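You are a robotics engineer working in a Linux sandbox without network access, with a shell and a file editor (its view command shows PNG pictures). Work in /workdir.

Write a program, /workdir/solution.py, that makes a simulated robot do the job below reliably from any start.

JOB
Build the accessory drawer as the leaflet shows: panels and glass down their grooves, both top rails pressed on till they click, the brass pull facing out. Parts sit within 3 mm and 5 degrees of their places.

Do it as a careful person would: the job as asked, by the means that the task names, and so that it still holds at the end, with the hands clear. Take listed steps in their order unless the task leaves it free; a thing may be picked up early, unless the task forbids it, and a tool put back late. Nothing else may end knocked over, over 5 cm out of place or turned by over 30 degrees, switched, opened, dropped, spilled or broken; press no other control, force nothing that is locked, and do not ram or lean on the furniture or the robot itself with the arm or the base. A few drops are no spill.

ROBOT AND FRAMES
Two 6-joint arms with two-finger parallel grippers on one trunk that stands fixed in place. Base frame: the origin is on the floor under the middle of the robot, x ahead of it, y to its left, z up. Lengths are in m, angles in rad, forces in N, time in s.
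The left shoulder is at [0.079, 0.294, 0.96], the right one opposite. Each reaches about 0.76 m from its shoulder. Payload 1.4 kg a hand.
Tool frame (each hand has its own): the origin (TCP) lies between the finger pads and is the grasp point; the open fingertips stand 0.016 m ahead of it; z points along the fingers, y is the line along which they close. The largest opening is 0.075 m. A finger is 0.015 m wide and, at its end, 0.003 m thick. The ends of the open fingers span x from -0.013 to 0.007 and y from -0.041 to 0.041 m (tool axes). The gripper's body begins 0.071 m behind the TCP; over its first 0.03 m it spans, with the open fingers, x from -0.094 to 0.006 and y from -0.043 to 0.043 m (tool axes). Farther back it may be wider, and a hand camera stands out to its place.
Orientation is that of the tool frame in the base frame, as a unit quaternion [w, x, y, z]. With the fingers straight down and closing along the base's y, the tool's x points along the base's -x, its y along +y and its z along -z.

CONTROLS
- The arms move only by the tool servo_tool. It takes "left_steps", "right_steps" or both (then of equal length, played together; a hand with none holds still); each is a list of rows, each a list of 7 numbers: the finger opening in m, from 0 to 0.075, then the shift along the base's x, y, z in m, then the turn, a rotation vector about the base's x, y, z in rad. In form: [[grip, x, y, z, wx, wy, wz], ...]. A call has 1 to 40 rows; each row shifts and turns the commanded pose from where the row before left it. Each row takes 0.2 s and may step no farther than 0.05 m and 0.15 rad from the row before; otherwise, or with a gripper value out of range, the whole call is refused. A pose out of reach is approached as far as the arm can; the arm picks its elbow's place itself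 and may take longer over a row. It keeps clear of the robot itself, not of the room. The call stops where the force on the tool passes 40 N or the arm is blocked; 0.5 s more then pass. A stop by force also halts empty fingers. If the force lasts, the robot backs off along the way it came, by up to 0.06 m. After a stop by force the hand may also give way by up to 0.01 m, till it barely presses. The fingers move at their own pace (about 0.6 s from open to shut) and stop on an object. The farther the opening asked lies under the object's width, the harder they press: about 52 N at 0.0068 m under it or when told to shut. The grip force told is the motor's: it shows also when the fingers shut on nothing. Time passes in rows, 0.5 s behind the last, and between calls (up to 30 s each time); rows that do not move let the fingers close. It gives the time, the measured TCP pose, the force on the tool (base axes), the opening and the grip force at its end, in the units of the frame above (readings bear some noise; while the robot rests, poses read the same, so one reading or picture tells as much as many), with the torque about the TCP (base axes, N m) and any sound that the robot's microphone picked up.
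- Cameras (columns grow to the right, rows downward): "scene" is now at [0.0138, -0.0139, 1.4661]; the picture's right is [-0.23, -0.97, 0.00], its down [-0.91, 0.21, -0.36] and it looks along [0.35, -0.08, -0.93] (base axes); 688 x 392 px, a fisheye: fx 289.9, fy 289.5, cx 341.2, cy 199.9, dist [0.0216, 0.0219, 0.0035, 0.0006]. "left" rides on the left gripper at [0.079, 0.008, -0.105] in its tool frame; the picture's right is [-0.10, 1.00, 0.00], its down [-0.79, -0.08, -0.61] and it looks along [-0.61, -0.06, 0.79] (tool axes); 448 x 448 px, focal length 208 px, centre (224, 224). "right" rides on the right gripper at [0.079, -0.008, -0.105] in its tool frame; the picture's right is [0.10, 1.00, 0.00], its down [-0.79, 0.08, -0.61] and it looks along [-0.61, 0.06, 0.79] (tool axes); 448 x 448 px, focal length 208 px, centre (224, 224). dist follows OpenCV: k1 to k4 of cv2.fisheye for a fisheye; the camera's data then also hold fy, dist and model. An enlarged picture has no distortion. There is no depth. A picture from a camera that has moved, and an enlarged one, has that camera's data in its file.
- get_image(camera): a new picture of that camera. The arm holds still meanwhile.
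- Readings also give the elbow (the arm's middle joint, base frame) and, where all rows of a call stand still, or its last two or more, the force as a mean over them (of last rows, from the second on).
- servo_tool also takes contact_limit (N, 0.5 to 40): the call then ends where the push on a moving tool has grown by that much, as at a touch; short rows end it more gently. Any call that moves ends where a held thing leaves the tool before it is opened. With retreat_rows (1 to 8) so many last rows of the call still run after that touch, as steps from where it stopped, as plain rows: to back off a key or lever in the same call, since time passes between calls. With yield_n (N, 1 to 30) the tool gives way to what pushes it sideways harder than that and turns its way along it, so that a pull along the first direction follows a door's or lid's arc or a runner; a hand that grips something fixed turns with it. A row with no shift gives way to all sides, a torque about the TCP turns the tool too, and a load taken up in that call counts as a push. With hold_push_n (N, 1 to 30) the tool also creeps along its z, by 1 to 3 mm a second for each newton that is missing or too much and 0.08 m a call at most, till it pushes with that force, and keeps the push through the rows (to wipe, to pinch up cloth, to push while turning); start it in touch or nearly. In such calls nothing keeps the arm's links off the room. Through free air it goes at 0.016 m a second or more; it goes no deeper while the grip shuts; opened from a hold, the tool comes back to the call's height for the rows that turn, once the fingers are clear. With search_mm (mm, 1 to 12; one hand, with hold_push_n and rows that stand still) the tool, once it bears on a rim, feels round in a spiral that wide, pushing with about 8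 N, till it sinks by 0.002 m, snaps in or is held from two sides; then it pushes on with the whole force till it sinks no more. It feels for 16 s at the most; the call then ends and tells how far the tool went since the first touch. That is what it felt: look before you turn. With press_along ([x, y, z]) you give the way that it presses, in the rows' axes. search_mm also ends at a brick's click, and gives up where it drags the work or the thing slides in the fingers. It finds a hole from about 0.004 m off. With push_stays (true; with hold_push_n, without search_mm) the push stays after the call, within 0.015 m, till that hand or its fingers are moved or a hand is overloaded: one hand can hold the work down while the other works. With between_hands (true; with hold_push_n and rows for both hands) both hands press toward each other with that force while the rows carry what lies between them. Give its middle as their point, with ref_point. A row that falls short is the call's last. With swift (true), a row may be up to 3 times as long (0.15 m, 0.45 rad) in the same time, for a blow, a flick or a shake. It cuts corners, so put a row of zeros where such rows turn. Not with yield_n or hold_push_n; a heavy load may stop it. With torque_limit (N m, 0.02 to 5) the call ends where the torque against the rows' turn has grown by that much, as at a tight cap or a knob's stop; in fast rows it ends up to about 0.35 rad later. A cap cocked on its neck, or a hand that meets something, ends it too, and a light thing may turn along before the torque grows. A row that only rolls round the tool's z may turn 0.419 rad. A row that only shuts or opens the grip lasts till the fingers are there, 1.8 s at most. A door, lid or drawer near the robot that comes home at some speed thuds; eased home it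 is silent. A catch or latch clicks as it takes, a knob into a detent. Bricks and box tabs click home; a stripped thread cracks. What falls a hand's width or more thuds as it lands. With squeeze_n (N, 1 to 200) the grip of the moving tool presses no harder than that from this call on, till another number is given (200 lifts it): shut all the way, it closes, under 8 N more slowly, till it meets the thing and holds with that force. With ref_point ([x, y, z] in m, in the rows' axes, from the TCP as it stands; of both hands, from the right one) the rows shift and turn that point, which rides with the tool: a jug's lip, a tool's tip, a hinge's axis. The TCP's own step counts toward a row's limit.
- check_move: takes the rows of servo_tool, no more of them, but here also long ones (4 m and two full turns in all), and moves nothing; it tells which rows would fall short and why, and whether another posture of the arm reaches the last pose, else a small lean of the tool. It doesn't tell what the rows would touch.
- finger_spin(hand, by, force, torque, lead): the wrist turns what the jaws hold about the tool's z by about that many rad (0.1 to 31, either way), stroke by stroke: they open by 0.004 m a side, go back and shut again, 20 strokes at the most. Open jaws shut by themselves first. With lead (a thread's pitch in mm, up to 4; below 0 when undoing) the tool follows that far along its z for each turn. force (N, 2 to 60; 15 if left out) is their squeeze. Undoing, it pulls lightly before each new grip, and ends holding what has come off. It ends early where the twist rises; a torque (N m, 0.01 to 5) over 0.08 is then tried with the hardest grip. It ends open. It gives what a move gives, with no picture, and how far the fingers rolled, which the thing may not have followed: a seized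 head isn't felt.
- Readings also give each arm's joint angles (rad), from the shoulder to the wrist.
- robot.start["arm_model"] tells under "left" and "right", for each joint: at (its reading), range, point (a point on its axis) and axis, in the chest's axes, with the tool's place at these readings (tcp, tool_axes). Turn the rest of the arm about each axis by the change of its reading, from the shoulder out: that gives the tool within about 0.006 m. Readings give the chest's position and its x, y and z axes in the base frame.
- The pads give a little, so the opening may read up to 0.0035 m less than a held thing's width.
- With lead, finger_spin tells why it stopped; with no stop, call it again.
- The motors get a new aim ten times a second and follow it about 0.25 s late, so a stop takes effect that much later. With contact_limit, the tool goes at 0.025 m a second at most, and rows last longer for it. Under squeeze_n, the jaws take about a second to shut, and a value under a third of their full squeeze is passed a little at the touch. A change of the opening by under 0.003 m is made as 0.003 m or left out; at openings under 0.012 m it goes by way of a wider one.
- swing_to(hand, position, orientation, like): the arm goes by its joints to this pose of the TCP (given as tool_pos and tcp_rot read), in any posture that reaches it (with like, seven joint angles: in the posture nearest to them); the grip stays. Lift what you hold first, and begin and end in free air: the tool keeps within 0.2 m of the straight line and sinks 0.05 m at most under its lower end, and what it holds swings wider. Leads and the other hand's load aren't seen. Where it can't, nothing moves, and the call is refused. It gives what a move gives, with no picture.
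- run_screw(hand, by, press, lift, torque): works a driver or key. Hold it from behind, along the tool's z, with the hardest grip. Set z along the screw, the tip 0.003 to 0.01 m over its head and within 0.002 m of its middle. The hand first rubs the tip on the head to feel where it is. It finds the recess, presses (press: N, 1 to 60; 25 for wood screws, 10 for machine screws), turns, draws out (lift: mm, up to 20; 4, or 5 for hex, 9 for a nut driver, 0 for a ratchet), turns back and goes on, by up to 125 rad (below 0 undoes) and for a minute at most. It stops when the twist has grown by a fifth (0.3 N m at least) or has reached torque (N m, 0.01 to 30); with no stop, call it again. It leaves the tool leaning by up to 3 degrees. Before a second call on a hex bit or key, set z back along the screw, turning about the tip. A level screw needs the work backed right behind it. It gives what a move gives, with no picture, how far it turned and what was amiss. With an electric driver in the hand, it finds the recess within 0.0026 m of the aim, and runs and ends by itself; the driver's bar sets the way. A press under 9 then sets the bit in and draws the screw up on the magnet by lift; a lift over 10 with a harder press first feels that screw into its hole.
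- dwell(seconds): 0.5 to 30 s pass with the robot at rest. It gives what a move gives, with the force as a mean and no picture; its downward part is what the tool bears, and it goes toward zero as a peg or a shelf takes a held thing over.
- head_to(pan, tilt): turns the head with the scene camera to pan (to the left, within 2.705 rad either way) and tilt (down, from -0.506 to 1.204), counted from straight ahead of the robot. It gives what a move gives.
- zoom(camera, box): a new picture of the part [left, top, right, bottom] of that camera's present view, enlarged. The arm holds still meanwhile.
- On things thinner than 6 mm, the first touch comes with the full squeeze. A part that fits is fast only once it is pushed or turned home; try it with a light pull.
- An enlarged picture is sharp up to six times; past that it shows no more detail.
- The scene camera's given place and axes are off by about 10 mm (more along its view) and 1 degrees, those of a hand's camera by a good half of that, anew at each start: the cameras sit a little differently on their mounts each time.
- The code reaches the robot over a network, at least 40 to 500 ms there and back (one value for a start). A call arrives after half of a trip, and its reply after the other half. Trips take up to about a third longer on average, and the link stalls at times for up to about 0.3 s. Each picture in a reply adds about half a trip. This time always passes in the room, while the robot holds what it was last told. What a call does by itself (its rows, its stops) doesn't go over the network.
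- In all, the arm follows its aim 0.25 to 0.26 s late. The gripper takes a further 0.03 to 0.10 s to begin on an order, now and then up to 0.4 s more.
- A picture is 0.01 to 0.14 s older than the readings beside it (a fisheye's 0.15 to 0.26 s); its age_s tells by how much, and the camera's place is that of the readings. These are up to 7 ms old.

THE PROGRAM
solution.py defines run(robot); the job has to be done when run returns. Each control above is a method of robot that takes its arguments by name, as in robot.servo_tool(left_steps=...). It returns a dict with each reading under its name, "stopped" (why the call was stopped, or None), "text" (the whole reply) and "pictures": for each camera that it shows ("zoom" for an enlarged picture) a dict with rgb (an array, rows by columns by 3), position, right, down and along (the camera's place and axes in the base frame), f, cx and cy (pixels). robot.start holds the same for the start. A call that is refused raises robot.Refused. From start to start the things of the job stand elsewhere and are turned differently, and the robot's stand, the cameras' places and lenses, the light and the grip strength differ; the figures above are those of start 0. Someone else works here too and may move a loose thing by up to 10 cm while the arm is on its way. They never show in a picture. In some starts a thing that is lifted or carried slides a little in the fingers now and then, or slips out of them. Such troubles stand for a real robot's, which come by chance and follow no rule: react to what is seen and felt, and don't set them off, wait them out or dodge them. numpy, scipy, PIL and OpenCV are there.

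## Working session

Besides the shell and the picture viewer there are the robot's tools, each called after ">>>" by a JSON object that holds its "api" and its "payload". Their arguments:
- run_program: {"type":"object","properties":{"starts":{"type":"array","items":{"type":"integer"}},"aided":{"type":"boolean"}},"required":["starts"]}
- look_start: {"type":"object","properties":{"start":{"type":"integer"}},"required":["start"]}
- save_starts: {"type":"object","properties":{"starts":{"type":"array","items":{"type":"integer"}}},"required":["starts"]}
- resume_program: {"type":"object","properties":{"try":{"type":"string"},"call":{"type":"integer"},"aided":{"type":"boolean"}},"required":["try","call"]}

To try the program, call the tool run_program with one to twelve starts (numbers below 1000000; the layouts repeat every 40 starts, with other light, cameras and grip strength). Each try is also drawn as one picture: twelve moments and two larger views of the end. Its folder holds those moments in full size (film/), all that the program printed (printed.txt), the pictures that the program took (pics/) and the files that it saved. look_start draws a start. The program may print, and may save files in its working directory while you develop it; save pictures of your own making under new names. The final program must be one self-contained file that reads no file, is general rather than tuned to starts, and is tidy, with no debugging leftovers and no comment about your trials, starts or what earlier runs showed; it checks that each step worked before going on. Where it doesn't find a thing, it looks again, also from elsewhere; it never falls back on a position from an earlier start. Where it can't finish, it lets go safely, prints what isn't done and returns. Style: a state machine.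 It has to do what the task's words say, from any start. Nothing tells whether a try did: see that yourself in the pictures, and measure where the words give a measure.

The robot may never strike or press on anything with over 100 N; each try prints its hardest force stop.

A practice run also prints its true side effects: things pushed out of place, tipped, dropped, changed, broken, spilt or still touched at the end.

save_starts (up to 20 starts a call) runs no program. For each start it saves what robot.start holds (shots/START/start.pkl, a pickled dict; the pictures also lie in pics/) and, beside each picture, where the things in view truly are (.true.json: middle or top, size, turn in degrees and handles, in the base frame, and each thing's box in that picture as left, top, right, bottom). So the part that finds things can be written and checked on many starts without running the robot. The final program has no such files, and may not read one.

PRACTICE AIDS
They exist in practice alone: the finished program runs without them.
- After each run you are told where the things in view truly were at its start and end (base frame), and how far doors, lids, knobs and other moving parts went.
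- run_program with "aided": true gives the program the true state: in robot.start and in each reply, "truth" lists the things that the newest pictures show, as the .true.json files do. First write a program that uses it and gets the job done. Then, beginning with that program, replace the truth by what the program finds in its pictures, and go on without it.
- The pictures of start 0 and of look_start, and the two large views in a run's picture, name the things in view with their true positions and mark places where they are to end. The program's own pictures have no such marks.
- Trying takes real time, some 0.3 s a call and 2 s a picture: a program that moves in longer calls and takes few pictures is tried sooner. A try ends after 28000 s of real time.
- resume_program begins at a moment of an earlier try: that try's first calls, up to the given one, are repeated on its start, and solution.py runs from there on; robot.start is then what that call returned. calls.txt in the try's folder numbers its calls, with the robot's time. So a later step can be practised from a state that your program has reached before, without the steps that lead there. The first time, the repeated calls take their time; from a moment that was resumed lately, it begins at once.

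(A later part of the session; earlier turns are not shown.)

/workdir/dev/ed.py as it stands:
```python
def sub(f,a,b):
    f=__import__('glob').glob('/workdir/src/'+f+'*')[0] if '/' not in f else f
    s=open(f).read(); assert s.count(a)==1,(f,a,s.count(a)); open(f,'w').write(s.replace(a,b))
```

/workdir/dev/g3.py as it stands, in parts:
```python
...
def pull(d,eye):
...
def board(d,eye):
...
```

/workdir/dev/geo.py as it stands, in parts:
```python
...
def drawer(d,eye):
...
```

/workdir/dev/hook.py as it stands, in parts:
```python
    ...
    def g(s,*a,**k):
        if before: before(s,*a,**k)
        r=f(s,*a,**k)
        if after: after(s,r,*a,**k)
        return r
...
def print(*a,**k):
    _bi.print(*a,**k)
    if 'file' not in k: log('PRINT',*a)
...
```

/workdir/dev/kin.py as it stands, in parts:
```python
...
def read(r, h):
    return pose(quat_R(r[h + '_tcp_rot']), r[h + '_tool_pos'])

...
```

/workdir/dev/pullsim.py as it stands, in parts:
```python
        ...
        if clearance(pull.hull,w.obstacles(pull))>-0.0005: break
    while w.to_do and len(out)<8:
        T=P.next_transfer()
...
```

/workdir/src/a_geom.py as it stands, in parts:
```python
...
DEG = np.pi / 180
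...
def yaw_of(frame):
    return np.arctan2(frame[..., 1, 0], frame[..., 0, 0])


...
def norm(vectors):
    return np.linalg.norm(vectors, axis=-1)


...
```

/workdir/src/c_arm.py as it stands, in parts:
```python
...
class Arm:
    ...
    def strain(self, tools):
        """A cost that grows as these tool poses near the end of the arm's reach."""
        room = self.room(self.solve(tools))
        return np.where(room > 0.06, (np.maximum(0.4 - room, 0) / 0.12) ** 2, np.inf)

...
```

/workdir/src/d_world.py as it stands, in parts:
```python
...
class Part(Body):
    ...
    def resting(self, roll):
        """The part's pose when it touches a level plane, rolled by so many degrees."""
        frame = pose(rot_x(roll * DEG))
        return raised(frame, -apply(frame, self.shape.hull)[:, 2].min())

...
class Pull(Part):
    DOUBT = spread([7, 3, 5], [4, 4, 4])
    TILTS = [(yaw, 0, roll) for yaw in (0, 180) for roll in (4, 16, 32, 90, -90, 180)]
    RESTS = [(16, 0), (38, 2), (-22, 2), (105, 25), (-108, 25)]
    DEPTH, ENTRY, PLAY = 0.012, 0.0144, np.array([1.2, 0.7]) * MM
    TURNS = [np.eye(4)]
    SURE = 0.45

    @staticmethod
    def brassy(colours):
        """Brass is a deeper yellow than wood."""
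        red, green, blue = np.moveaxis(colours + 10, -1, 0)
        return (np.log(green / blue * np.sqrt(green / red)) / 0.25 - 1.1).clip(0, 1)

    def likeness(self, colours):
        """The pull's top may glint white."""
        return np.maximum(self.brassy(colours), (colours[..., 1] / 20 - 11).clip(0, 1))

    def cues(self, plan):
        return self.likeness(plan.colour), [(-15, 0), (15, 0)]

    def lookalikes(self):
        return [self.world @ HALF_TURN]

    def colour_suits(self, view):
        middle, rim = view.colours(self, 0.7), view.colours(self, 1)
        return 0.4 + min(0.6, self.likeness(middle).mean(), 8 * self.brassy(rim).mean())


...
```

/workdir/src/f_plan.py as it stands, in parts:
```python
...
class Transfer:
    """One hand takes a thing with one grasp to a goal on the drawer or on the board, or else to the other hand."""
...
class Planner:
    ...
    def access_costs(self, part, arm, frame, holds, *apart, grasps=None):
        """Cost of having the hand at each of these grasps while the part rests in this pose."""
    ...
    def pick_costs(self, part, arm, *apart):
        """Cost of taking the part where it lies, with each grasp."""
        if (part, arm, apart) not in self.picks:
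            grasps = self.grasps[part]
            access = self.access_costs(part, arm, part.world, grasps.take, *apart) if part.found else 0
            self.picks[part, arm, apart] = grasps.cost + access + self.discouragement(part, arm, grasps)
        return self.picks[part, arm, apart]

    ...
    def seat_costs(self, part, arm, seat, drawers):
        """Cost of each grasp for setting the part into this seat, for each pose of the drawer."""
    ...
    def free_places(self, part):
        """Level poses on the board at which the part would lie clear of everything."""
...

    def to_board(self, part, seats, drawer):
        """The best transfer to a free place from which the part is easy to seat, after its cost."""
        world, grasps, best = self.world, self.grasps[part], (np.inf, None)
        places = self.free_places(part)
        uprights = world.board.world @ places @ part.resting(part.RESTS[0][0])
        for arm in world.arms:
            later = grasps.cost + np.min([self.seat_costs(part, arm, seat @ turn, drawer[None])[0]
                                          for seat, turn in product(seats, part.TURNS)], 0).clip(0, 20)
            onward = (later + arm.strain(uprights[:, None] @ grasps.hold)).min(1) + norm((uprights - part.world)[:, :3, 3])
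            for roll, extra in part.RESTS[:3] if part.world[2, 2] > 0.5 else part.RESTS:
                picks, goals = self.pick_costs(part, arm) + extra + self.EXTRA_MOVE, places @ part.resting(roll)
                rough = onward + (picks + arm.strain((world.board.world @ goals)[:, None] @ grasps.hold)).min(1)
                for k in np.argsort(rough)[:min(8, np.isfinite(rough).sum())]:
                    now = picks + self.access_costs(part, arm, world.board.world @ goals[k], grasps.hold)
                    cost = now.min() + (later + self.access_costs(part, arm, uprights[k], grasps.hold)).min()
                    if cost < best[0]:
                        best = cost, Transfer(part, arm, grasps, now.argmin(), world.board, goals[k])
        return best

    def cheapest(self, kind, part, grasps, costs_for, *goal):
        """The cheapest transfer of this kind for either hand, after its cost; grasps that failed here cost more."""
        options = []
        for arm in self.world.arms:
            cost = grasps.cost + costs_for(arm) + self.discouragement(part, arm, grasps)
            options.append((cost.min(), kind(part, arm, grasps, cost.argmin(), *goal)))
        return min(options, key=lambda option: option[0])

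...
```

```bash
cd /workdir && cat src/g_job.py
```

```text
# ---------------------------------------------------------------- the state machine

class Job:
    """Each state is a method that returns the next state, or None at the end."""
    STEADY = spread(0.4, 0.8)
    ARRIVED = spread(0.8, 3)
    PATIENCE = 8

    def __init__(self, robot):
        self.robot = robot
        self.world = World(robot)
        self.mover = Mover(self.world)
        self.planner = Planner(self.world)
        self.task = self.watcher = self.offset = self.allowance = None
        self.troubles = self.misses = 0
        self.head_angles = cycle([(0, 1.06), (-0.15, 1.0), (0.1, 1.1)])

    def run(self):
        state = self.wake
        while state is not None:
            try:
                state = state()
            except (Trouble, self.robot.Refused) as trouble:
                print('%s: %s' % (state.__name__, trouble))
                self.troubles += 1
                state = self.recover if self.troubles < 2 * self.PATIENCE else None
        left = [part.name for part in self.world.to_do]
        print('Not done: %s.' % ', '.join(left) if left else 'The drawer is built.')

    # looking and deciding

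    def wake(self):
        for arm in self.world.arms:
            calibrated = self.world.calibrate_hand(arm)
            self.mover.park(arm)
            if not calibrated:
                self.world.calibrate_hand(arm)
        return self.survey

    def survey(self):
        for pan, tilt in islice(self.head_angles, 3):
            self.world.update(self.robot.head_to(pan=pan, tilt=tilt))
            if self.world.survey():
                return self.look_round
        print('The work board and the drawer floor were not found.')
        return None

    def look_round(self):
        self.mover.park_both(self.watcher or self.world.arms[0])
        self.task = None
        if self.troubles >= self.PATIENCE or not self.world.to_do:
            return None
        if not self.world.refresh():
            self.troubles += 1
            return self.survey
        return self.plan if self.world.to_do[0].found else self.search

    def search(self):
        """Look over the table with the hands' cameras for a part that the head does not see."""
        world, part = self.world, self.world.to_do[0]
        for arm in world.arms:
            for y, heading in ((0.5, 30), (0.25, 0), (0.0, -30)):
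                turn = tool_turn(arm.side * heading * DEG + 0.5 * np.sin(2 * self.troubles), -10 * DEG)
                self.mover.travel(arm, pose(turn, (0.47, arm.side * y, BOARD_TOP + 0.17)))
                views = world.hand_views(arm)
                world.observe(views, world.marks())
                if world.find_part(part, views, arm):
                    return self.plan
            self.mover.park(arm)
        raise Trouble('the %s is not to be seen' % part.name)

    def plan(self):
        self.task, part = self.planner.next_transfer(), self.world.to_do[0]
        if self.task is None:
            part.failures.append(Transfer(part, None, self.planner.grasps[part], 0))
            raise Trouble('no hand can bring the %s to its place' % part.name)
        return self.approach

    # taking hold

    def approach(self):
        task, arm, thing = self.task, self.task.arm, self.task.thing
        if not task.giver:
            self.mover.park(self.world.other(arm))
        arm.grip = task.opening
        self.mover.travel(arm, task.over_thing(thing.DEPTH + 0.04))
        if self.world.examine(arm, thing) < 0.45:
            raise Trouble('the %s is not where it was seen' % thing.name)
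        if task.giver or near(task.origin, thing.world, 4 if thing.fallen else 8 + 4 * min(self.troubles, 2), 12):
            self.mover.straight(arm, task.over_thing(thing.DEPTH + 0.04))
            return self.straddle if task.opening == WIDEST else self.descend
        self.troubles += 0.5
        return self.plan

    def descend(self):
        task, arm, thing = self.task, self.task.arm, self.task.thing
        for height in (thing.DEPTH + 0.012, 0.001, 0, 0):
            self.mover.straight(arm, task.over_thing(height))
            if self.world.glance(arm, thing, thing.doubt / 16) < 0.35 and height > thing.DEPTH:
                raise Trouble('the %s has moved' % thing.name)
            if near(task.over_thing(0), arm.hand.world, 3, (1 if height else 2.5) + 120 * thing.DEPTH):
                return self.grasp
        if not near(task.over_thing(0), arm.hand.world, 5, 6.5):
            raise Trouble('the fingers do not get round the %s' % thing.name)
        self.mover.relax(arm)
        return self.grasp

    def straddle(self):
        """Bring the fingers down over a lying panel, which they barely span."""
        task, arm, panel = self.task, self.task.arm, self.task.thing
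        lined_up, tips = False, np.array([[0, 0, 0.016]])
        clear = (abs(apply(task.take, tips)[0, 1]) + panel.shape.half[1] + 0.007) / abs(task.take[1, 2])
        for _ in range(12):
            self.mover.straight(arm, task.over_thing(-2.5 * MM if lined_up else clear), 0.04)
            if self.world.glance(arm, panel, panel.doubt / 16) < 0.35:
                raise Trouble('the %s has moved' % panel.name)
            offset = inv(task.over_thing(0)) @ arm.hand.world
            _, aside, deeper = (apply(offset, tips) - tips)[0]
            if deeper > -0.7 * MM and abs(aside) < 2.5 * MM:
                return self.grasp
            if lined_up and abs(aside) > 2 * MM:
                self.mover.relax(arm)
            lined_up = abs(aside) < (2 if lined_up else 0.8) * MM and offset[1, 1] > np.cos(3 * DEG)
        raise Trouble('the fingers do not get round the %s' % panel.name)

    def push(self):
        task = self.task
        self.mover.straight(task.arm, task.over_goal(0) @ inv(task.origin) @ task.thing.world @ task.hold, 0.03)
        task.thing.local = task.over_goal(0)
        return self.release

    def grasp(self):
        task, arm, thing = self.task, self.task.arm, self.task.thing
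        if isinstance(task, Push):
            return self.push
        self.mover.set_grip(arm, 0)
        if not task.gripped:
            raise Trouble('the fingers did not shut squarely on the %s' % thing.name)
        if thing is self.world.drawer:
            return self.drag
        begun = task.entered
        slip = to_twist(inv(arm.hand.world) @ task.over_thing(0)) * [0, 1, 0, 1, 0, 1]
        thing.parent, thing.local, arm.load = arm.hand, from_twist(slip) @ inv(task.hold), thing
        if task.giver:
            task.giver.arm.load = None
            self.mover.let_go(task.giver.arm, task.giver.opening, along_fingers=True)
            self.mover.park(task.giver.arm)
        return self.watch if begun else self.lift

    def offer(self):
        """Hold the part out to the other hand, which is to take it with a better grasp."""
        arm, part = self.task.arm, self.task.thing
        if part.overturned:
            part.local, part.overturned = part.local @ HALF_ROLL, False
        for tool, task in islice(self.planner.handovers(self.task), 6 * self.task.setbacks, 60, 2):
            if self.mover.can_travel(arm, tool):
                self.mover.travel(arm, tool)
                self.mover.straight(arm, tool)
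                self.check_load()
                self.task = task
                return self.approach
        raise Trouble('the %s cannot be handed over' % part.name)

    def drag(self):
        """Slide the drawer along its path, correcting each step by where it has got to."""
        world, arm, drawer = self.world, self.task.arm, self.world.drawer
        for step, frame in enumerate(world.board.world @ np.r_[self.task.goal[1:], self.task.goal[-1:]]):
            before = arm.hand.world
            self.mover.straight(arm, frame @ inv(drawer.world) @ before, 0.04)
            turn = yaw_of(arm.hand.world @ inv(before))
            drawer.local = flat_pose(*arm.hand.world[:2, 3], turn) @ inv(flat_pose(*before[:2, 3], 0)) @ drawer.local
            lost = step % 2 and world.best_pose(drawer, [drawer.local], drawer.DOUBT, [world.close_view(drawer.box)]) < 0.45
            if lost or not near(arm.aim, arm.tool, 25, 70):
                raise Trouble('the drawer does not follow the hand')
        return self.release

    def check_load(self):
        part_shows, marks_show = self.world.see_load(self.task.arm)
        if not self.task.gripped or part_shows < 0.3:
            raise Trouble('the %s does not show in the hand' % self.task.thing.name)
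        if marks_show < 0.45:
            raise Trouble('the drawer is not where it was seen')

    def lift(self):
        self.mover.lift_clear(self.task.arm)
        self.check_load()
        self.mover.draw_in(self.task.arm)
        return self.carry

    # setting down

    def move_over_goal(self, height, aside=(0, 0)):
        self.mover.straight(self.task.arm, self.task.over_goal(height) @ shift(*aside) @ inv(self.task.thing.local), 0.04)

    def measure(self, doubt=None):
        """Find how far the part's ends are from the goal."""
        task, part = self.task, self.task.thing
        if self.world.compare(task, self.watcher, doubt) < 0.55:
            self.world.locate(self.watcher)
            if self.world.compare(task, self.watcher, self.ARRIVED) < 0.45:
                raise Trouble('the %s or its place is not where it should be' % part.name)
        self.offset = part.offset_from(task.over_goal(0))

    def carry(self):
        task = self.task
        if not task.base:
            return self.offer
        self.mover.travel(task.arm, task.over_goal(task.entry + 0.032) @ inv(task.thing.local))
        self.check_load()
        return self.watch if task.entry else self.lay_down

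    def lay_down(self):
        for height in (0.008, 0.0):
            self.move_over_goal(height)
        return self.release

    def watch(self):
        """Bring the free hand's camera to where it sees the part go in."""
        self.watcher, free = self.task.arm, self.world.other(self.task.arm)
        free.grip = WIDEST
        for tool in self.planner.lookouts(self.task):
            if self.mover.can_travel(free, tool):
                self.watcher = free
                self.task.lookouts.append(tool)
                self.mover.travel(free, tool)
                self.world.locate(free)
                break
        self.misses = 0
        self.allowance = np.zeros(2)
        return self.tell_way_round if isinstance(self.task.thing, Pull) else self.align

    def tell_way_round(self):
        task, part = self.task, self.task.thing
        self.measure(self.ARRIVED)
        believed = part.local
        self.world.confirm(part, [task.arm, self.watcher])
        if near(believed, part.local, 90, 10):
            return self.align
        task.origin = task.origin @ HALF_TURN
        self.troubles += 1
        return self.put_back

    def align(self):
        task, part = self.task, self.task.thing
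        for attempt in range(12):
            self.measure(self.STEADY if attempt else self.ARRIVED)
            gaps = self.offset[:, 2] - task.entry
            if task.entered:
                return self.lower
            roll = to_twist(inv(task.over_goal(0)) @ part.world)[0]
            sideways = abs(self.offset[:, :2] - self.allowance) / part.PLAY
            error = max(sideways.max(), np.ptp(gaps) / (1.5 * MM), abs(roll) / DEG)
            if error < 1 + attempt / 8 and gaps.max() < 0.008:
                return self.enter
            self.move_over_goal(task.entry + (0.0045 if error < 4 else 0.009), self.allowance)
        raise Trouble('the %s cannot be held over its place' % part.name)

    def enter(self):
        """Go down into the guides; after a miss, allow for the way in which the part strayed."""
        task = self.task
        for _ in range(3):
            self.mover.rise(task.arm, task.entry - task.thing.MOUTH - 0.005 - self.offset[:, 2].mean(), 0.03)
            self.measure(2 * self.STEADY)
            if task.entered:
                return self.lower
            if self.offset[:, 2].max() > task.entry - 0.0012:
                break
        self.misses += 1
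        if self.misses > 4:
            raise Trouble('the %s does not go in' % task.thing.name)
        self.allowance = (self.allowance - 0.7 * self.offset[:, :2].mean(0)).clip(-1.5 * MM, 1.5 * MM)
        self.mover.relax(task.arm)
        self.mover.rise(task.arm, task.entry + 0.008 - self.offset[:, 2].min())
        return self.align

    def lower(self):
        clicks = self.task.thing.CLICKS
        for enough in (0.0012, 0.0012, 0.0018):
            if self.offset[:, 2].max() < (0.003 if clicks else enough):
                break
            self.mover.rise(self.task.arm, -self.offset[:, 2].mean() - 0.004, 0.04)
            self.measure()
        if not self.task.entered:
            raise Trouble('the %s has left its guides' % self.task.thing.name)
        return self.press if clicks else self.release

    def press(self):
        """Press harder and harder until it clicks, or until the arm can do no more."""
        with suppress(Trouble):
            for force in range(10, 31, 4):
                if not self.world.clicks:
                    self.mover.press(self.task.arm, force)
        self.mover.relax(self.task.arm)
        return self.release

    def release(self):
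        self.mover.let_go(self.task.arm, self.task.opening)
        if self.task.base is self.world.drawer:
            return self.check
        self.troubles += 0.5
        return self.look_round

    def check(self):
        """A part that is right down is held in place by its guides; a rail that got there without a click is upside down."""
        part = self.task.thing
        self.measure()
        if not self.task.entered or abs(self.offset[:, 2]).max() > 2 * MM:
            raise Trouble('the %s does not sit in its place' % part.name)
        if isinstance(part, Pull) and not self.world.confirm(part, [self.task.arm, self.watcher]):
            raise Trouble('the %s sits askew or the wrong way round' % part.name)
        if part.CLICKS and not self.world.clicks:
            part.overturned = self.offset[:, 2].mean() < 0.7 * MM
            raise Trouble('the %s has not clicked home' % part.name)
        part.parent, part.local, part.done = self.world.drawer, self.task.goal, True
        self.troubles = self.world.clicks = 0
        return self.look_round

    # when something went wrong

    def recover(self):
        task = self.task
        if task and task.giver and task.giver.arm.load:
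            self.task = task.giver
            self.mover.let_go(task.arm, task.opening, along_fingers=True)
            return self.recover
        if task and task.arm.load and not self.world.clicks:
            task.setbacks += 1
            self.mover.set_grip(task.arm, 0)
            if task.arm.opening > task.width / 4 and task.setbacks < 7:
                return {5: self.put_back if task.can_turn_back else self.put_down, 6: self.put_down}.get(task.setbacks, self.regain)
        if task and task not in task.thing.failures:
            task.thing.failures.append(task)
        if task and (task.arm.load or not task.arm.parked):
            opening = max(task.opening, task.arm.opening + 0.01 * (task.arm.grip == 0))
            self.mover.let_go(task.arm, opening, task.along_fingers and not task.arm.load)
        return self.look_round

    def regain(self):
        """With the part still in the hand: get clear, look again, and go on or take it back."""
        task, arm = self.task, self.task.arm
        self.mover.relax(arm)
        if clearance(arm.load.hull, self.world.obstacles(arm.hand)) < 0.015:
            self.mover.lift_clear(arm)
        self.mover.park(self.world.other(arm))
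        self.world.follow_drawer(self.world.overview())
        self.check_load()
        if task.can_turn_back and (task.setbacks > 2 or np.isinf(arm.strain(task.over_goal(task.entry) @ inv(arm.load.local)))):
            task.turn_back(self.world.board)
        return self.carry

    def put_back(self):
        """Set the part down where it came from."""
        task = self.task
        task.turn_back(self.world.board)
        self.mover.park(self.world.other(task.arm))
        self.mover.travel(task.arm, task.over_goal(0.04) @ inv(task.thing.local))
        return self.lay_down

    def put_down(self):
        """With no way back, lower the part onto whatever is under it."""
        arm, drops = self.task.arm, np.arange(0, 0.4, 0.002)
        free = clearance(apply(arm.hand.world, arm.laden_hull) - drops[:, None, None] * [0, 0, 1], self.world.obstacles(arm.hand))
        self.mover.rise(arm, -drops[(free < 0).argmax()], 0.04)
        return self.release


def run(robot):
    Job(robot).run()
```

```bash
cd /workdir && export OMP_NUM_THREADS=1 && cp -r src dev/src_046b && (python3 dev/pullsim.py 10 11; python3 dev/pullsim.py 18 19; python3 dev/pullsim.py 32 33; python3 dev/pullsim.py 47 48; python3 dev/pullsim.py 41 42; python3 dev/pullsim.py 23 24;python3 dev/pullsim.py 27 28) 2>&1 | tail -20; grep -n "def pull_shape" -A14 src/a_geom.py
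```

```text
10 (-246 65 r180) FAIL 1s
18 (342 84 r-95) R-108 R-108 R-108 R-108 R-108 R-108 R-108 R-108 23s
32 (397 109 r-95) FAIL 1s
47 (213 -51 r180) R105 R105 R105 R105 R105 R105 R105 R105 40s
41 (225 -160 r180) R-108 R-108 R-108 R-22 seatR 28s
23 (119 -159 r180) L105 L105 L38 seatL 18s
27 (-156 -161 r180) L-108 R-108 R-22 seatR 20s
268:def pull_shape():
269-    outline = [(-12.4, -4.7), (-12.25, 8.75), (12.25, 8.75), (12.4, -9), (10.9, -9), (9.2, -6.6), (9.2, 5.4),
270-               (4.6, 5.4), (4.6, -6.6), (2.9, -9), (1.2, -9), (1.2, 5.4), (-9.5, 5.4), (-9.5, -4.7)]
271-    near, far = ([(x, y, z) for y, z in outline] for x in (-24, 24))
272-    blocks = [block(-24, 24, y0, y1, z, 9) for y0, y1, z in (
273-        (-12.5, 12.5, 5.4), (-12.5, -9.5, -4.7), (1.2, 4.6, -6.6), (9.2, 12.5, -6.6), (1.2, 2.9, -9), (10.9, 12.5, -9))]
274-    return Shape(blocks, loop(near) + loop(far) + list(zip(near[:4], far[:4])), AMBER)
275-
276-
277-def finger_shape(side):
278-    levels = [(15.8, -5, 2.6), (4, -16, 4.7), (-11.3, -25.8, 7.45), (-41, -45, 19.8), (-55, -100, 25), (-70, -100, 25)]
279-    cuts = [rectangle(back, 6, 0, side * thick, z) for z, back, thick in levels]
280-    outline = [(6, side * thick, z) for z, _, thick in levels[3::-1]] + [(6, 0, 15.8)]
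281-    outline += [(back, 0, z) for z, back, _ in levels[:4]]
282-    return Shape([np.array(a + b, float) for a, b in chain(cuts)], chain(outline), DARK, coarse=12)
```

```bash
cd /workdir && sed -n 1,160p src/d_world.py
```

```text
# ---------------------------------------------------------------- what is known of the scene

HALF_TURN = spot(0, 0, 0, 180)
HALF_ROLL = pose(rot_x(np.pi))


class Drawer(Body):
    name = 'drawer floor'
    doubt = DOUBT = spread([0, 0, 1.5], [5, 5, 0])
    DEPTH = 0.037
    fallen = False

    def __init__(self):
        super().__init__(drawer_shape())
        self.failures = []


class Part(Body):
    """A loose part, and the seats in the drawer that it may take.

    DOUBT: how well its pose is known when it is first seen.
    TILTS: yaw, pitch and roll in which it may rest, in degrees.
    RESTS: rolls in which it may be laid down, upright first, each with a cost.
    DEPTH: how far the fingers reach down beside it.
    ENTRY: its height over the seat when the guides begin to take it.
    PLAY: how far off it may be then, lengthwise and across.
    MOUTH: how much deeper it must be to have passed the guides' lead-in.
    SURE: the share of its edges that must show for it to count as found.
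    overturned: whether it has proved to lie upside down, although it looks upright.
    """
    DROPPED = spread([7, 3, 3], 6)
    TURNS = [np.eye(4), HALF_TURN]
    RESTS = [(0, 0)]
    MOUTH = 0.004
    CLICKS = False
    SURE = 0.7
    rack = None
    fallen = overturned = False

    def __init__(self, name, shape, seats):
        super().__init__(shape)
        self.name, self.seats = name, seats
        self.ends = shape.half * [[-1, 0, -1], [1, 0, -1]]
        self.half_lying = shape.half
        self.found = False
        self.done = False
        self.failures = []

    @property
    def doubt(self):
        return self.DOUBT

    def lying_at(self, place, last):
        """Poses in which the part may lie at this place (x, y, yaw) after it left the pose `last`, and their doubt."""
        return self.tilted(flat_pose(*place, BOARD_TOP + self.half_lying[2])), self.DOUBT

    def lookalikes(self):
        """Other poses with nearly the same outline, which must not be taken for the present one."""
        return []

    def cues(self, plan):
        """What marks the part on a plan besides its outline, and where."""
        return 0, []

    def colour_suits(self, view):
        return 1

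    def offset_from(self, frame):
        """How far the two ends of the part's underside are from where they would be in that pose."""
        return apply(inv(frame) @ self.world, self.ends) - self.ends

    def in_guides(self, frame, entry):
        """Whether the part is on its way down to that pose from the height `entry` over it, or there."""
        offset = self.offset_from(frame)
        return abs(offset[:, :2]).max() < 0.004 and -0.003 < offset[:, 2].max() < entry - self.MOUTH

    def guided_doubt(self):
        """How the part may lie in its guides."""
        length, _, height = self.shape.half / MM
        return spread(np.array([0.3 / height, 1.5 / length, 0.3 / length]) / DEG, [0.4, 0.3, 2.5])

    def slide_doubt(self):
        """How the part may have slid between the fingers that hold it."""
        to_own = twist_map(self.local)
        return to_own @ spread([0, 5, 0], [4, 0, 0.3 * self.DEPTH / MM]) @ to_own.T

    def end_boxes(self):
        box = block(-0.03, 0.03, -0.02, 0.02, -0.04, min(2 * self.shape.half[2], 0.075))
        return [apply(self.world, box + end) for end in self.ends]

    def tilted(self, frame):
        turns = Rotation.from_euler('ZYX', self.TILTS, degrees=True).as_matrix()
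        return [pose(rot_z(yaw_of(frame)) @ turn, frame[:3, 3]) for turn in turns]

    def resting(self, roll):
        """The part's pose when it touches a level plane, rolled by so many degrees."""
        frame = pose(rot_x(roll * DEG))
        return raised(frame, -apply(frame, self.shape.hull)[:, 2].min())

    def failures_here(self):
        return [task for task in self.failures if near(task.origin, self.world, 360, 30)]


class Panel(Part):
    DOUBT = spread([2, 0.3, 1.5], [6, 4, 0.5])
    TILTS = [(0, 0, 0), (0, 0, 6), (0, 0, -6)]
    DEPTH, ENTRY, PLAY = 0.03, 0.072, np.array([1.0, 0.8]) * MM
    MOUTH = 0.007
    SURE = 0.6
    UPRIGHT = np.cos(16 * DEG)

    def __init__(self, name, shape, seats, rack):
        super().__init__(name, shape, seats)
        self.rack = rack
        self.half_lying = np.array([shape.half[0], shape.half[2], 0.011])

    @property
    def fallen(self):
        return self.found and self.world[2, 2] < self.UPRIGHT

    @property
    def doubt(self):
        return self.DROPPED if self.fallen or self.parent else self.DOUBT

    def likeness(self, colours):
        return (tinge(colours, GREEN) if self.shape.clear else colours.min(-1) / 60 - 1.8).clip(0, 1)

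    def cues(self, plan):
        alongs = self.shape.half[0] / MM * np.array([-0.85, -0.3, 0.3, 0.85])
        return self.likeness(plan.colour), list(product(alongs, (-20, 20)))

    def colour_suits(self, view):
        return 1 if self.world[2, 2] > self.UPRIGHT else min(1, 0.4 + self.likeness(view.colours(self, 0.7)).mean())

    def tilted(self, frame):
        if frame[2, 2] > self.UPRIGHT:
            return super().tilted(frame)
        return [frame @ pose(rot_x(roll * DEG)) for roll in (0, 18, -18, 36, -36)]

    def lying_at(self, place, last):
        """A panel topples with its top edge away from where its lower edge was."""
        frame = flat_pose(*place, BOARD_TOP + 0.018)
        side = np.copysign(1, apply(inv(frame) @ last, self.ends)[:, 1].mean())
        return self.tilted(frame @ pose(rot_x(side * 90 * DEG))), self.DROPPED

    def lookalikes(self):
        return [self.world @ pose(rot_y(np.pi))] if self.shape.clear and self.world[2, 2] < self.UPRIGHT else []


class Rail(Part):
    DOUBT = spread([12, 3, 2], [5, 5, 5])
    TILTS = [(0, 0, 0), (0, 5, 0), (0, -5, 0), (0, 0, 28), (0, 0, -28), (0, 0, 90)]
    RESTS = [(0, 0), (48, 20)]
    DEPTH, ENTRY, PLAY = 0.011, 0.009, np.array([0.6, 0.6]) * MM
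    CLICKS = True

    def cues(self, plan):
        return plan.hole_map(), [(x, 0) for x in HOLES]
```

```bash
cd /workdir && export OMP_NUM_THREADS=1 && cat > /tmp/e.py <<'EOF'
exec(open('dev/ed.py').read())
old = open('src/f_plan.py').read()
a = old.index("    def to_board(self")
b = old.index("    def cheapest(self")
new = '''    def to_board(self, part, seats, drawer):
        """The best transfer to a free place from which the part is easy to seat, after its cost."""
        world, grasps, best = self.world, self.grasps[part], (np.inf, None)
        places = self.free_places(part)
        frames = world.board.world @ places
        uprights = frames @ part.resting(part.RESTS[0][0])
        for arm in world.arms:
            later = grasps.cost + np.min([self.seat_costs(part, arm, seat @ turn, drawer[None])[0]
                                          for seat, turn in product(seats, part.TURNS)], 0).clip(0, 20)
            onward = (later + arm.strain(uprights[:, None] @ grasps.hold)).min(1) + norm((uprights - part.world)[:, :3, 3])
            for roll, extra, *righting in part.RESTS + part.SIDE_RESTS * (part.world[2, 2] < 0.5):
                picks, goals = self.pick_costs(part, arm) + extra + self.EXTRA_MOVE, places @ part.resting(roll)
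                turning = [frames @ part.resting(stage) for stage in righting]
                rough = onward + (picks + arm.strain((world.board.world @ goals)[:, None] @ grasps.hold)).min(1)
                rough += sum((arm.strain(stage[:, None] @ grasps.hold) for stage in turning), 0 * picks).min(-1)
                for k in np.argsort(rough)[:min(8, np.isfinite(rough).sum())]:
                    now = picks + self.access_costs(part, arm, world.board.world @ goals[k], grasps.hold)
                    cost = now.min() + (later + self.access_costs(part, arm, uprights[k], grasps.hold)).min()
                    cost += np.min(sum(self.access_costs(part, arm, stage[k], grasps.hold) for stage in turning))
                    if cost < best[0]:
                        best = cost, Transfer(part, arm, grasps, now.argmin(), world.board, goals[k])
        return best

'''
open('src/f_plan.py','w').write(old[:a]+new+old[b:])
sub('f_', "rough += sum((arm.strain(stage[:, None] @ grasps.hold) for stage in turning), 0 * picks).min(-1)", "rough += sum((arm.strain(stage[:, None] @ grasps.hold) for stage in turning), np.zeros(1)).min(-1)")
sub('d_', "    RESTS = [(16, 0), (38, 2), (-22, 2), (105, 25), (-108, 25)]\n", "    RESTS = [(16, 0), (38, 2), (-22, 2)]\n    SIDE_RESTS = [(105, 25, 90, 38), (-108, 25, -95, -22)]\n")
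sub('d_', "    RESTS = [(0, 0)]\n", "    RESTS, SIDE_RESTS = [(0, 0)], []\n")
sub('d_', "    RESTS: rolls in which it may be laid down, upright first, each with a cost.\n", "    RESTS: rolls in which it may be laid down, upright first, each with a cost.\n    SIDE_RESTS: the same for turning it over by stages, each with the roll that it settles in and the next one.\n")
EOF
python3 /tmp/e.py && cat dev/tools.py | head -20; for s in 10 18 32 47 41 23 27; do python3 dev/pullsim.py $s $((s+1)); done 2>&1 | tail -20
```

```text
import glob,pickle,json,time,sys,os
import numpy as np,cv2
os.system("rm -f /tmp/a.png")
np.set_printoptions(precision=3,suppress=True,linewidth=170)
for f in sorted(glob.glob('/workdir/src/*.py')): exec(compile(open(f).read(),f,'exec'))
def overlay(view,bodies,scenery=None,k=1,step=5):
    im=np.asarray(view.lens['rgb'])[...,::-1].copy()
    if k!=1: im=cv2.resize(im,None,fx=k,fy=k,interpolation=cv2.INTER_CUBIC)
    cols=[(0,0,255),(0,200,0),(255,0,255),(255,100,0),(0,140,255),(200,200,0)]
    for i,b in enumerate(bodies):
        if not len(b.shape.points): continue
        p,px,n=view.edge_points(b,scenery or bodies,step/k,5000)
        for u,v in (px+.5)*k-.5: cv2.circle(im,(int(round(u*4)),int(round(v*4))),3,cols[i%6],-1,cv2.LINE_AA,2)
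    return im
def mont(ims,cols,size=None,out='/tmp/a.png'):
    size=size or ims[0].shape[1]
    ims=[cv2.resize(i,(size,int(i.shape[0]*size/i.shape[1])),interpolation=cv2.INTER_AREA if i.shape[1]>size else cv2.INTER_CUBIC) for i in ims]
    h=max(i.shape[0] for i in ims); rows=(len(ims)+cols-1)//cols
    W=np.zeros((rows*h,cols*size,3),np.uint8)
    for k,i in enumerate(ims): W[k//cols*h:k//cols*h+i.shape[0],k%cols*size:(k%cols+1)*size]=i
Traceback (most recent call last):
  File "/workdir/dev/pullsim.py", line 18, in <module>
    T=P.next_transfer()
  File "/workdir/src/f_plan.py", line 408, in next_transfer
    options.append(self.to_board(part, [seat], drawer))
                   ~~~~~~~~~~~~~^^^^^^^^^^^^^^^^^^^^^^
  File "/workdir/src/f_plan.py", line 237, in to_board
    for roll, extra, *righting in part.RESTS + part.SIDE_RESTS * (part.world[2, 2] < 0.5):
                                               ~~~~~~~~~~~~~~~~^~~~~~~~~~~~~~~~~~~~~~~~~~
TypeError: can't multiply sequence by non-int of type 'numpy.bool'
Traceback (most recent call last):
  File "/workdir/dev/pullsim.py", line 18, in <module>
    T=P.next_transfer()
  File "/workdir/src/f_plan.py", line 408, in next_transfer
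    options.append(self.to_board(part, [seat], drawer))
                   ~~~~~~~~~~~~~^^^^^^^^^^^^^^^^^^^^^^
  File "/workdir/src/f_plan.py", line 237, in to_board
    for roll, extra, *righting in part.RESTS + part.SIDE_RESTS * (part.world[2, 2] < 0.5):
                                               ~~~~~~~~~~~~~~~~^~~~~~~~~~~~~~~~~~~~~~~~~~
TypeError: can't multiply sequence by non-int of type 'numpy.bool'
```

```bash
cd /workdir && export OMP_NUM_THREADS=1 && cat > /tmp/e.py <<'EOF'
exec(open('dev/ed.py').read())
sub('f_', "part.RESTS + part.SIDE_RESTS * (part.world[2, 2] < 0.5):", "part.RESTS + (part.SIDE_RESTS if part.world[2, 2] < 0.5 else []):")
EOF
python3 /tmp/e.py; for s in 10 18 32 47 41 23 27; do python3 dev/pullsim.py $s $((s+1)) 2>&1 | tail -3; done
```

```text
10 (-246 65 r180) FAIL 2s
18 (342 84 r-95) R-108 R-22 seatR 12s
32 (397 109 r-95) FAIL 2s
47 (213 -51 r180) R105 R38 seatR 13s
41 (225 -160 r180) R-108 R-22 seatR 18s
23 (119 -159 r180) L105 L38 seatL 17s
27 (-156 -161 r180) L-108 L-22 seatL 20s
```

```bash
cd /workdir && export OMP_NUM_THREADS=1 && cat > /tmp/t.py <<'EOF'
src=open('/workdir/dev/pullsim.py').read()
src=src.replace("    while w.to_do and len(out)<8:","""    g=P.grasps[pull]; print('pull',pull.world[:3,3],yaw_of(pull.world)/DEG,'board',w.board.world[:3,3],yaw_of(w.board.world)/DEG)
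    for a in w.arms:
        tools=pull.world@g.take; st=a.strain(tools); pc=P.pick_costs(pull,a)
        print(a.name,'reach',np.isfinite(st).sum(),'pick',np.isfinite(pc).sum(),pc.min(), len(pc), np.flatnonzero(np.isfinite(pc)))
    while w.to_do and len(out)<8:""")
exec(src)
EOF
python3 /tmp/t.py 10 11; python3 /tmp/t.py 32 33; grep -n "def board_shape" -A22 src/a_geom.py
```

```text
pull [0.439 0.271 0.757] -37.2584356904727 board [0.37  0.027 0.748] -91.0
left reach 34 pick 0 inf 408 []
right reach 9 pick 0 inf 408 []
10 (-246 65 r180) FAIL 2s
pull [ 0.643 -0.373  0.761] 152.66743203377922 board [0.527 0.022 0.748] -89.0
left reach 0 pick 0 inf 408 []
right reach 35 pick 0 inf 408 []
32 (397 109 r-95) FAIL 2s
219:def board_shape():
220-    fittings = [block(-278, -222, -138, -134, 0, 16)]
221-    for x, half, places in ((215, 2, (-90, 90)), (280, 4, (-90, 90)), (-215, 4, (-30, 90)), (-280, 4, (-30, 90))):
222-        fittings += [block(x + s * (half + 0.8), x + s * (half + 6.6), y - 7.8, y + 7.8, 0, RACK_TOP)
223-                     for y in places for s in (-1, 1)]
224-    fittings += [block(x - 19.8, x + 19.8, y - 6.8, y + 6.8, 0, 8) for x in (-355, 355) for y in (-60, 60)]
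225-    lines = loop(rectangle(-437.5, 437.5, -167.5, 167.5, 0.2)) + [line for b in fittings for line in block_lines(b)]
226-    return Shape([block(-440, 440, -170, 170, -8, 0)] + fittings, lines, coarse=50)
227-
228-
229-def table_shape():
230-    return Shape([block(140, 1200, -1200, 1200, 600, 740)], coarse=500)
231-
232-
233-def trunk_shape():
234-    return Shape([block(-200, 150, -430, 430, 600, 872), block(-100, 70, -80, 80, 872, 1130)], coarse=500)
235-
236-
237-def backdrop_shape():
238-    """The clothes and the leaflet behind the board."""
239-    return Shape([block(-500, 500, 195, 600, -8, 87), block(190, 700, 225, 600, -8, 260)], coarse=500)
240-
241-
```

```bash
cd /workdir && export OMP_NUM_THREADS=1 && (timeout 560 python3 dev/simplan.py $(seq 0 19) > /tmp/sp1.txt 2>&1 & timeout 560 python3 dev/simplan.py $(seq 20 39) > /tmp/sp2.txt 2>&1; wait); grep -c . /tmp/sp1.txt /tmp/sp2.txt; grep -h "FAIL\|NO\|Error" /tmp/sp1.txt /tmp/sp2.txt; head -3 /tmp/sp1.txt
```

```text
/tmp/sp1.txt:12
/tmp/sp2.txt:12
0 DRAGR 6>-36,y0(l7) R3.0/36 L1.4/29 L2.1/36 R1.2/29 STAGEL rail(9.8) L2.0/36 R0.2/29 L0.6/36 59s
1 STAGEL pull(8.1) DRAGL 2>-34,y-50(l0) R0.3/29 L0.9/28 L0.3/36 R0.1/29 L0.1/29 R0.0/29 L0.6/36 48s
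2 DRAGL -0>-24,y-50(l0) R0.3/29 L1.3/28 L0.2/29 R0.1/31 L0.1/29 R0.0/29 L2.5/38 33s
```

```bash
cd /workdir && export OMP_NUM_THREADS=1 && (timeout 570 python3 dev/simplan.py $(seq 12 19) > /tmp/sp3.txt 2>&1 & timeout 570 python3 dev/simplan.py $(seq 32 39) > /tmp/sp4.txt 2>&1; wait); grep -c . /tmp/sp3.txt /tmp/sp4.txt; grep -h "FAIL\|NO\|Error" /tmp/sp[1-4].txt; sh dev/mk; cp -r src dev/src_047
```

```text
/tmp/sp3.txt:8
/tmp/sp4.txt:8
```

```bash
cd /workdir && wc -l solution.py && tail -5 solution.py && cat /tmp/sp[1-4].txt | wc -l && grep -h "FAIL\|NO\|Error" /tmp/sp[1-4].txt; ls runs | tail -3
```

```text
2498 solution.py
    global JOB
    JOB=Job(Recorder(robot))
    try: JOB.run()
    except Exception:
        import traceback; log(traceback.format_exc()); print('CRASH',traceback.format_exc()[-300:])
40
046_start160
046_start161
046_start163
```

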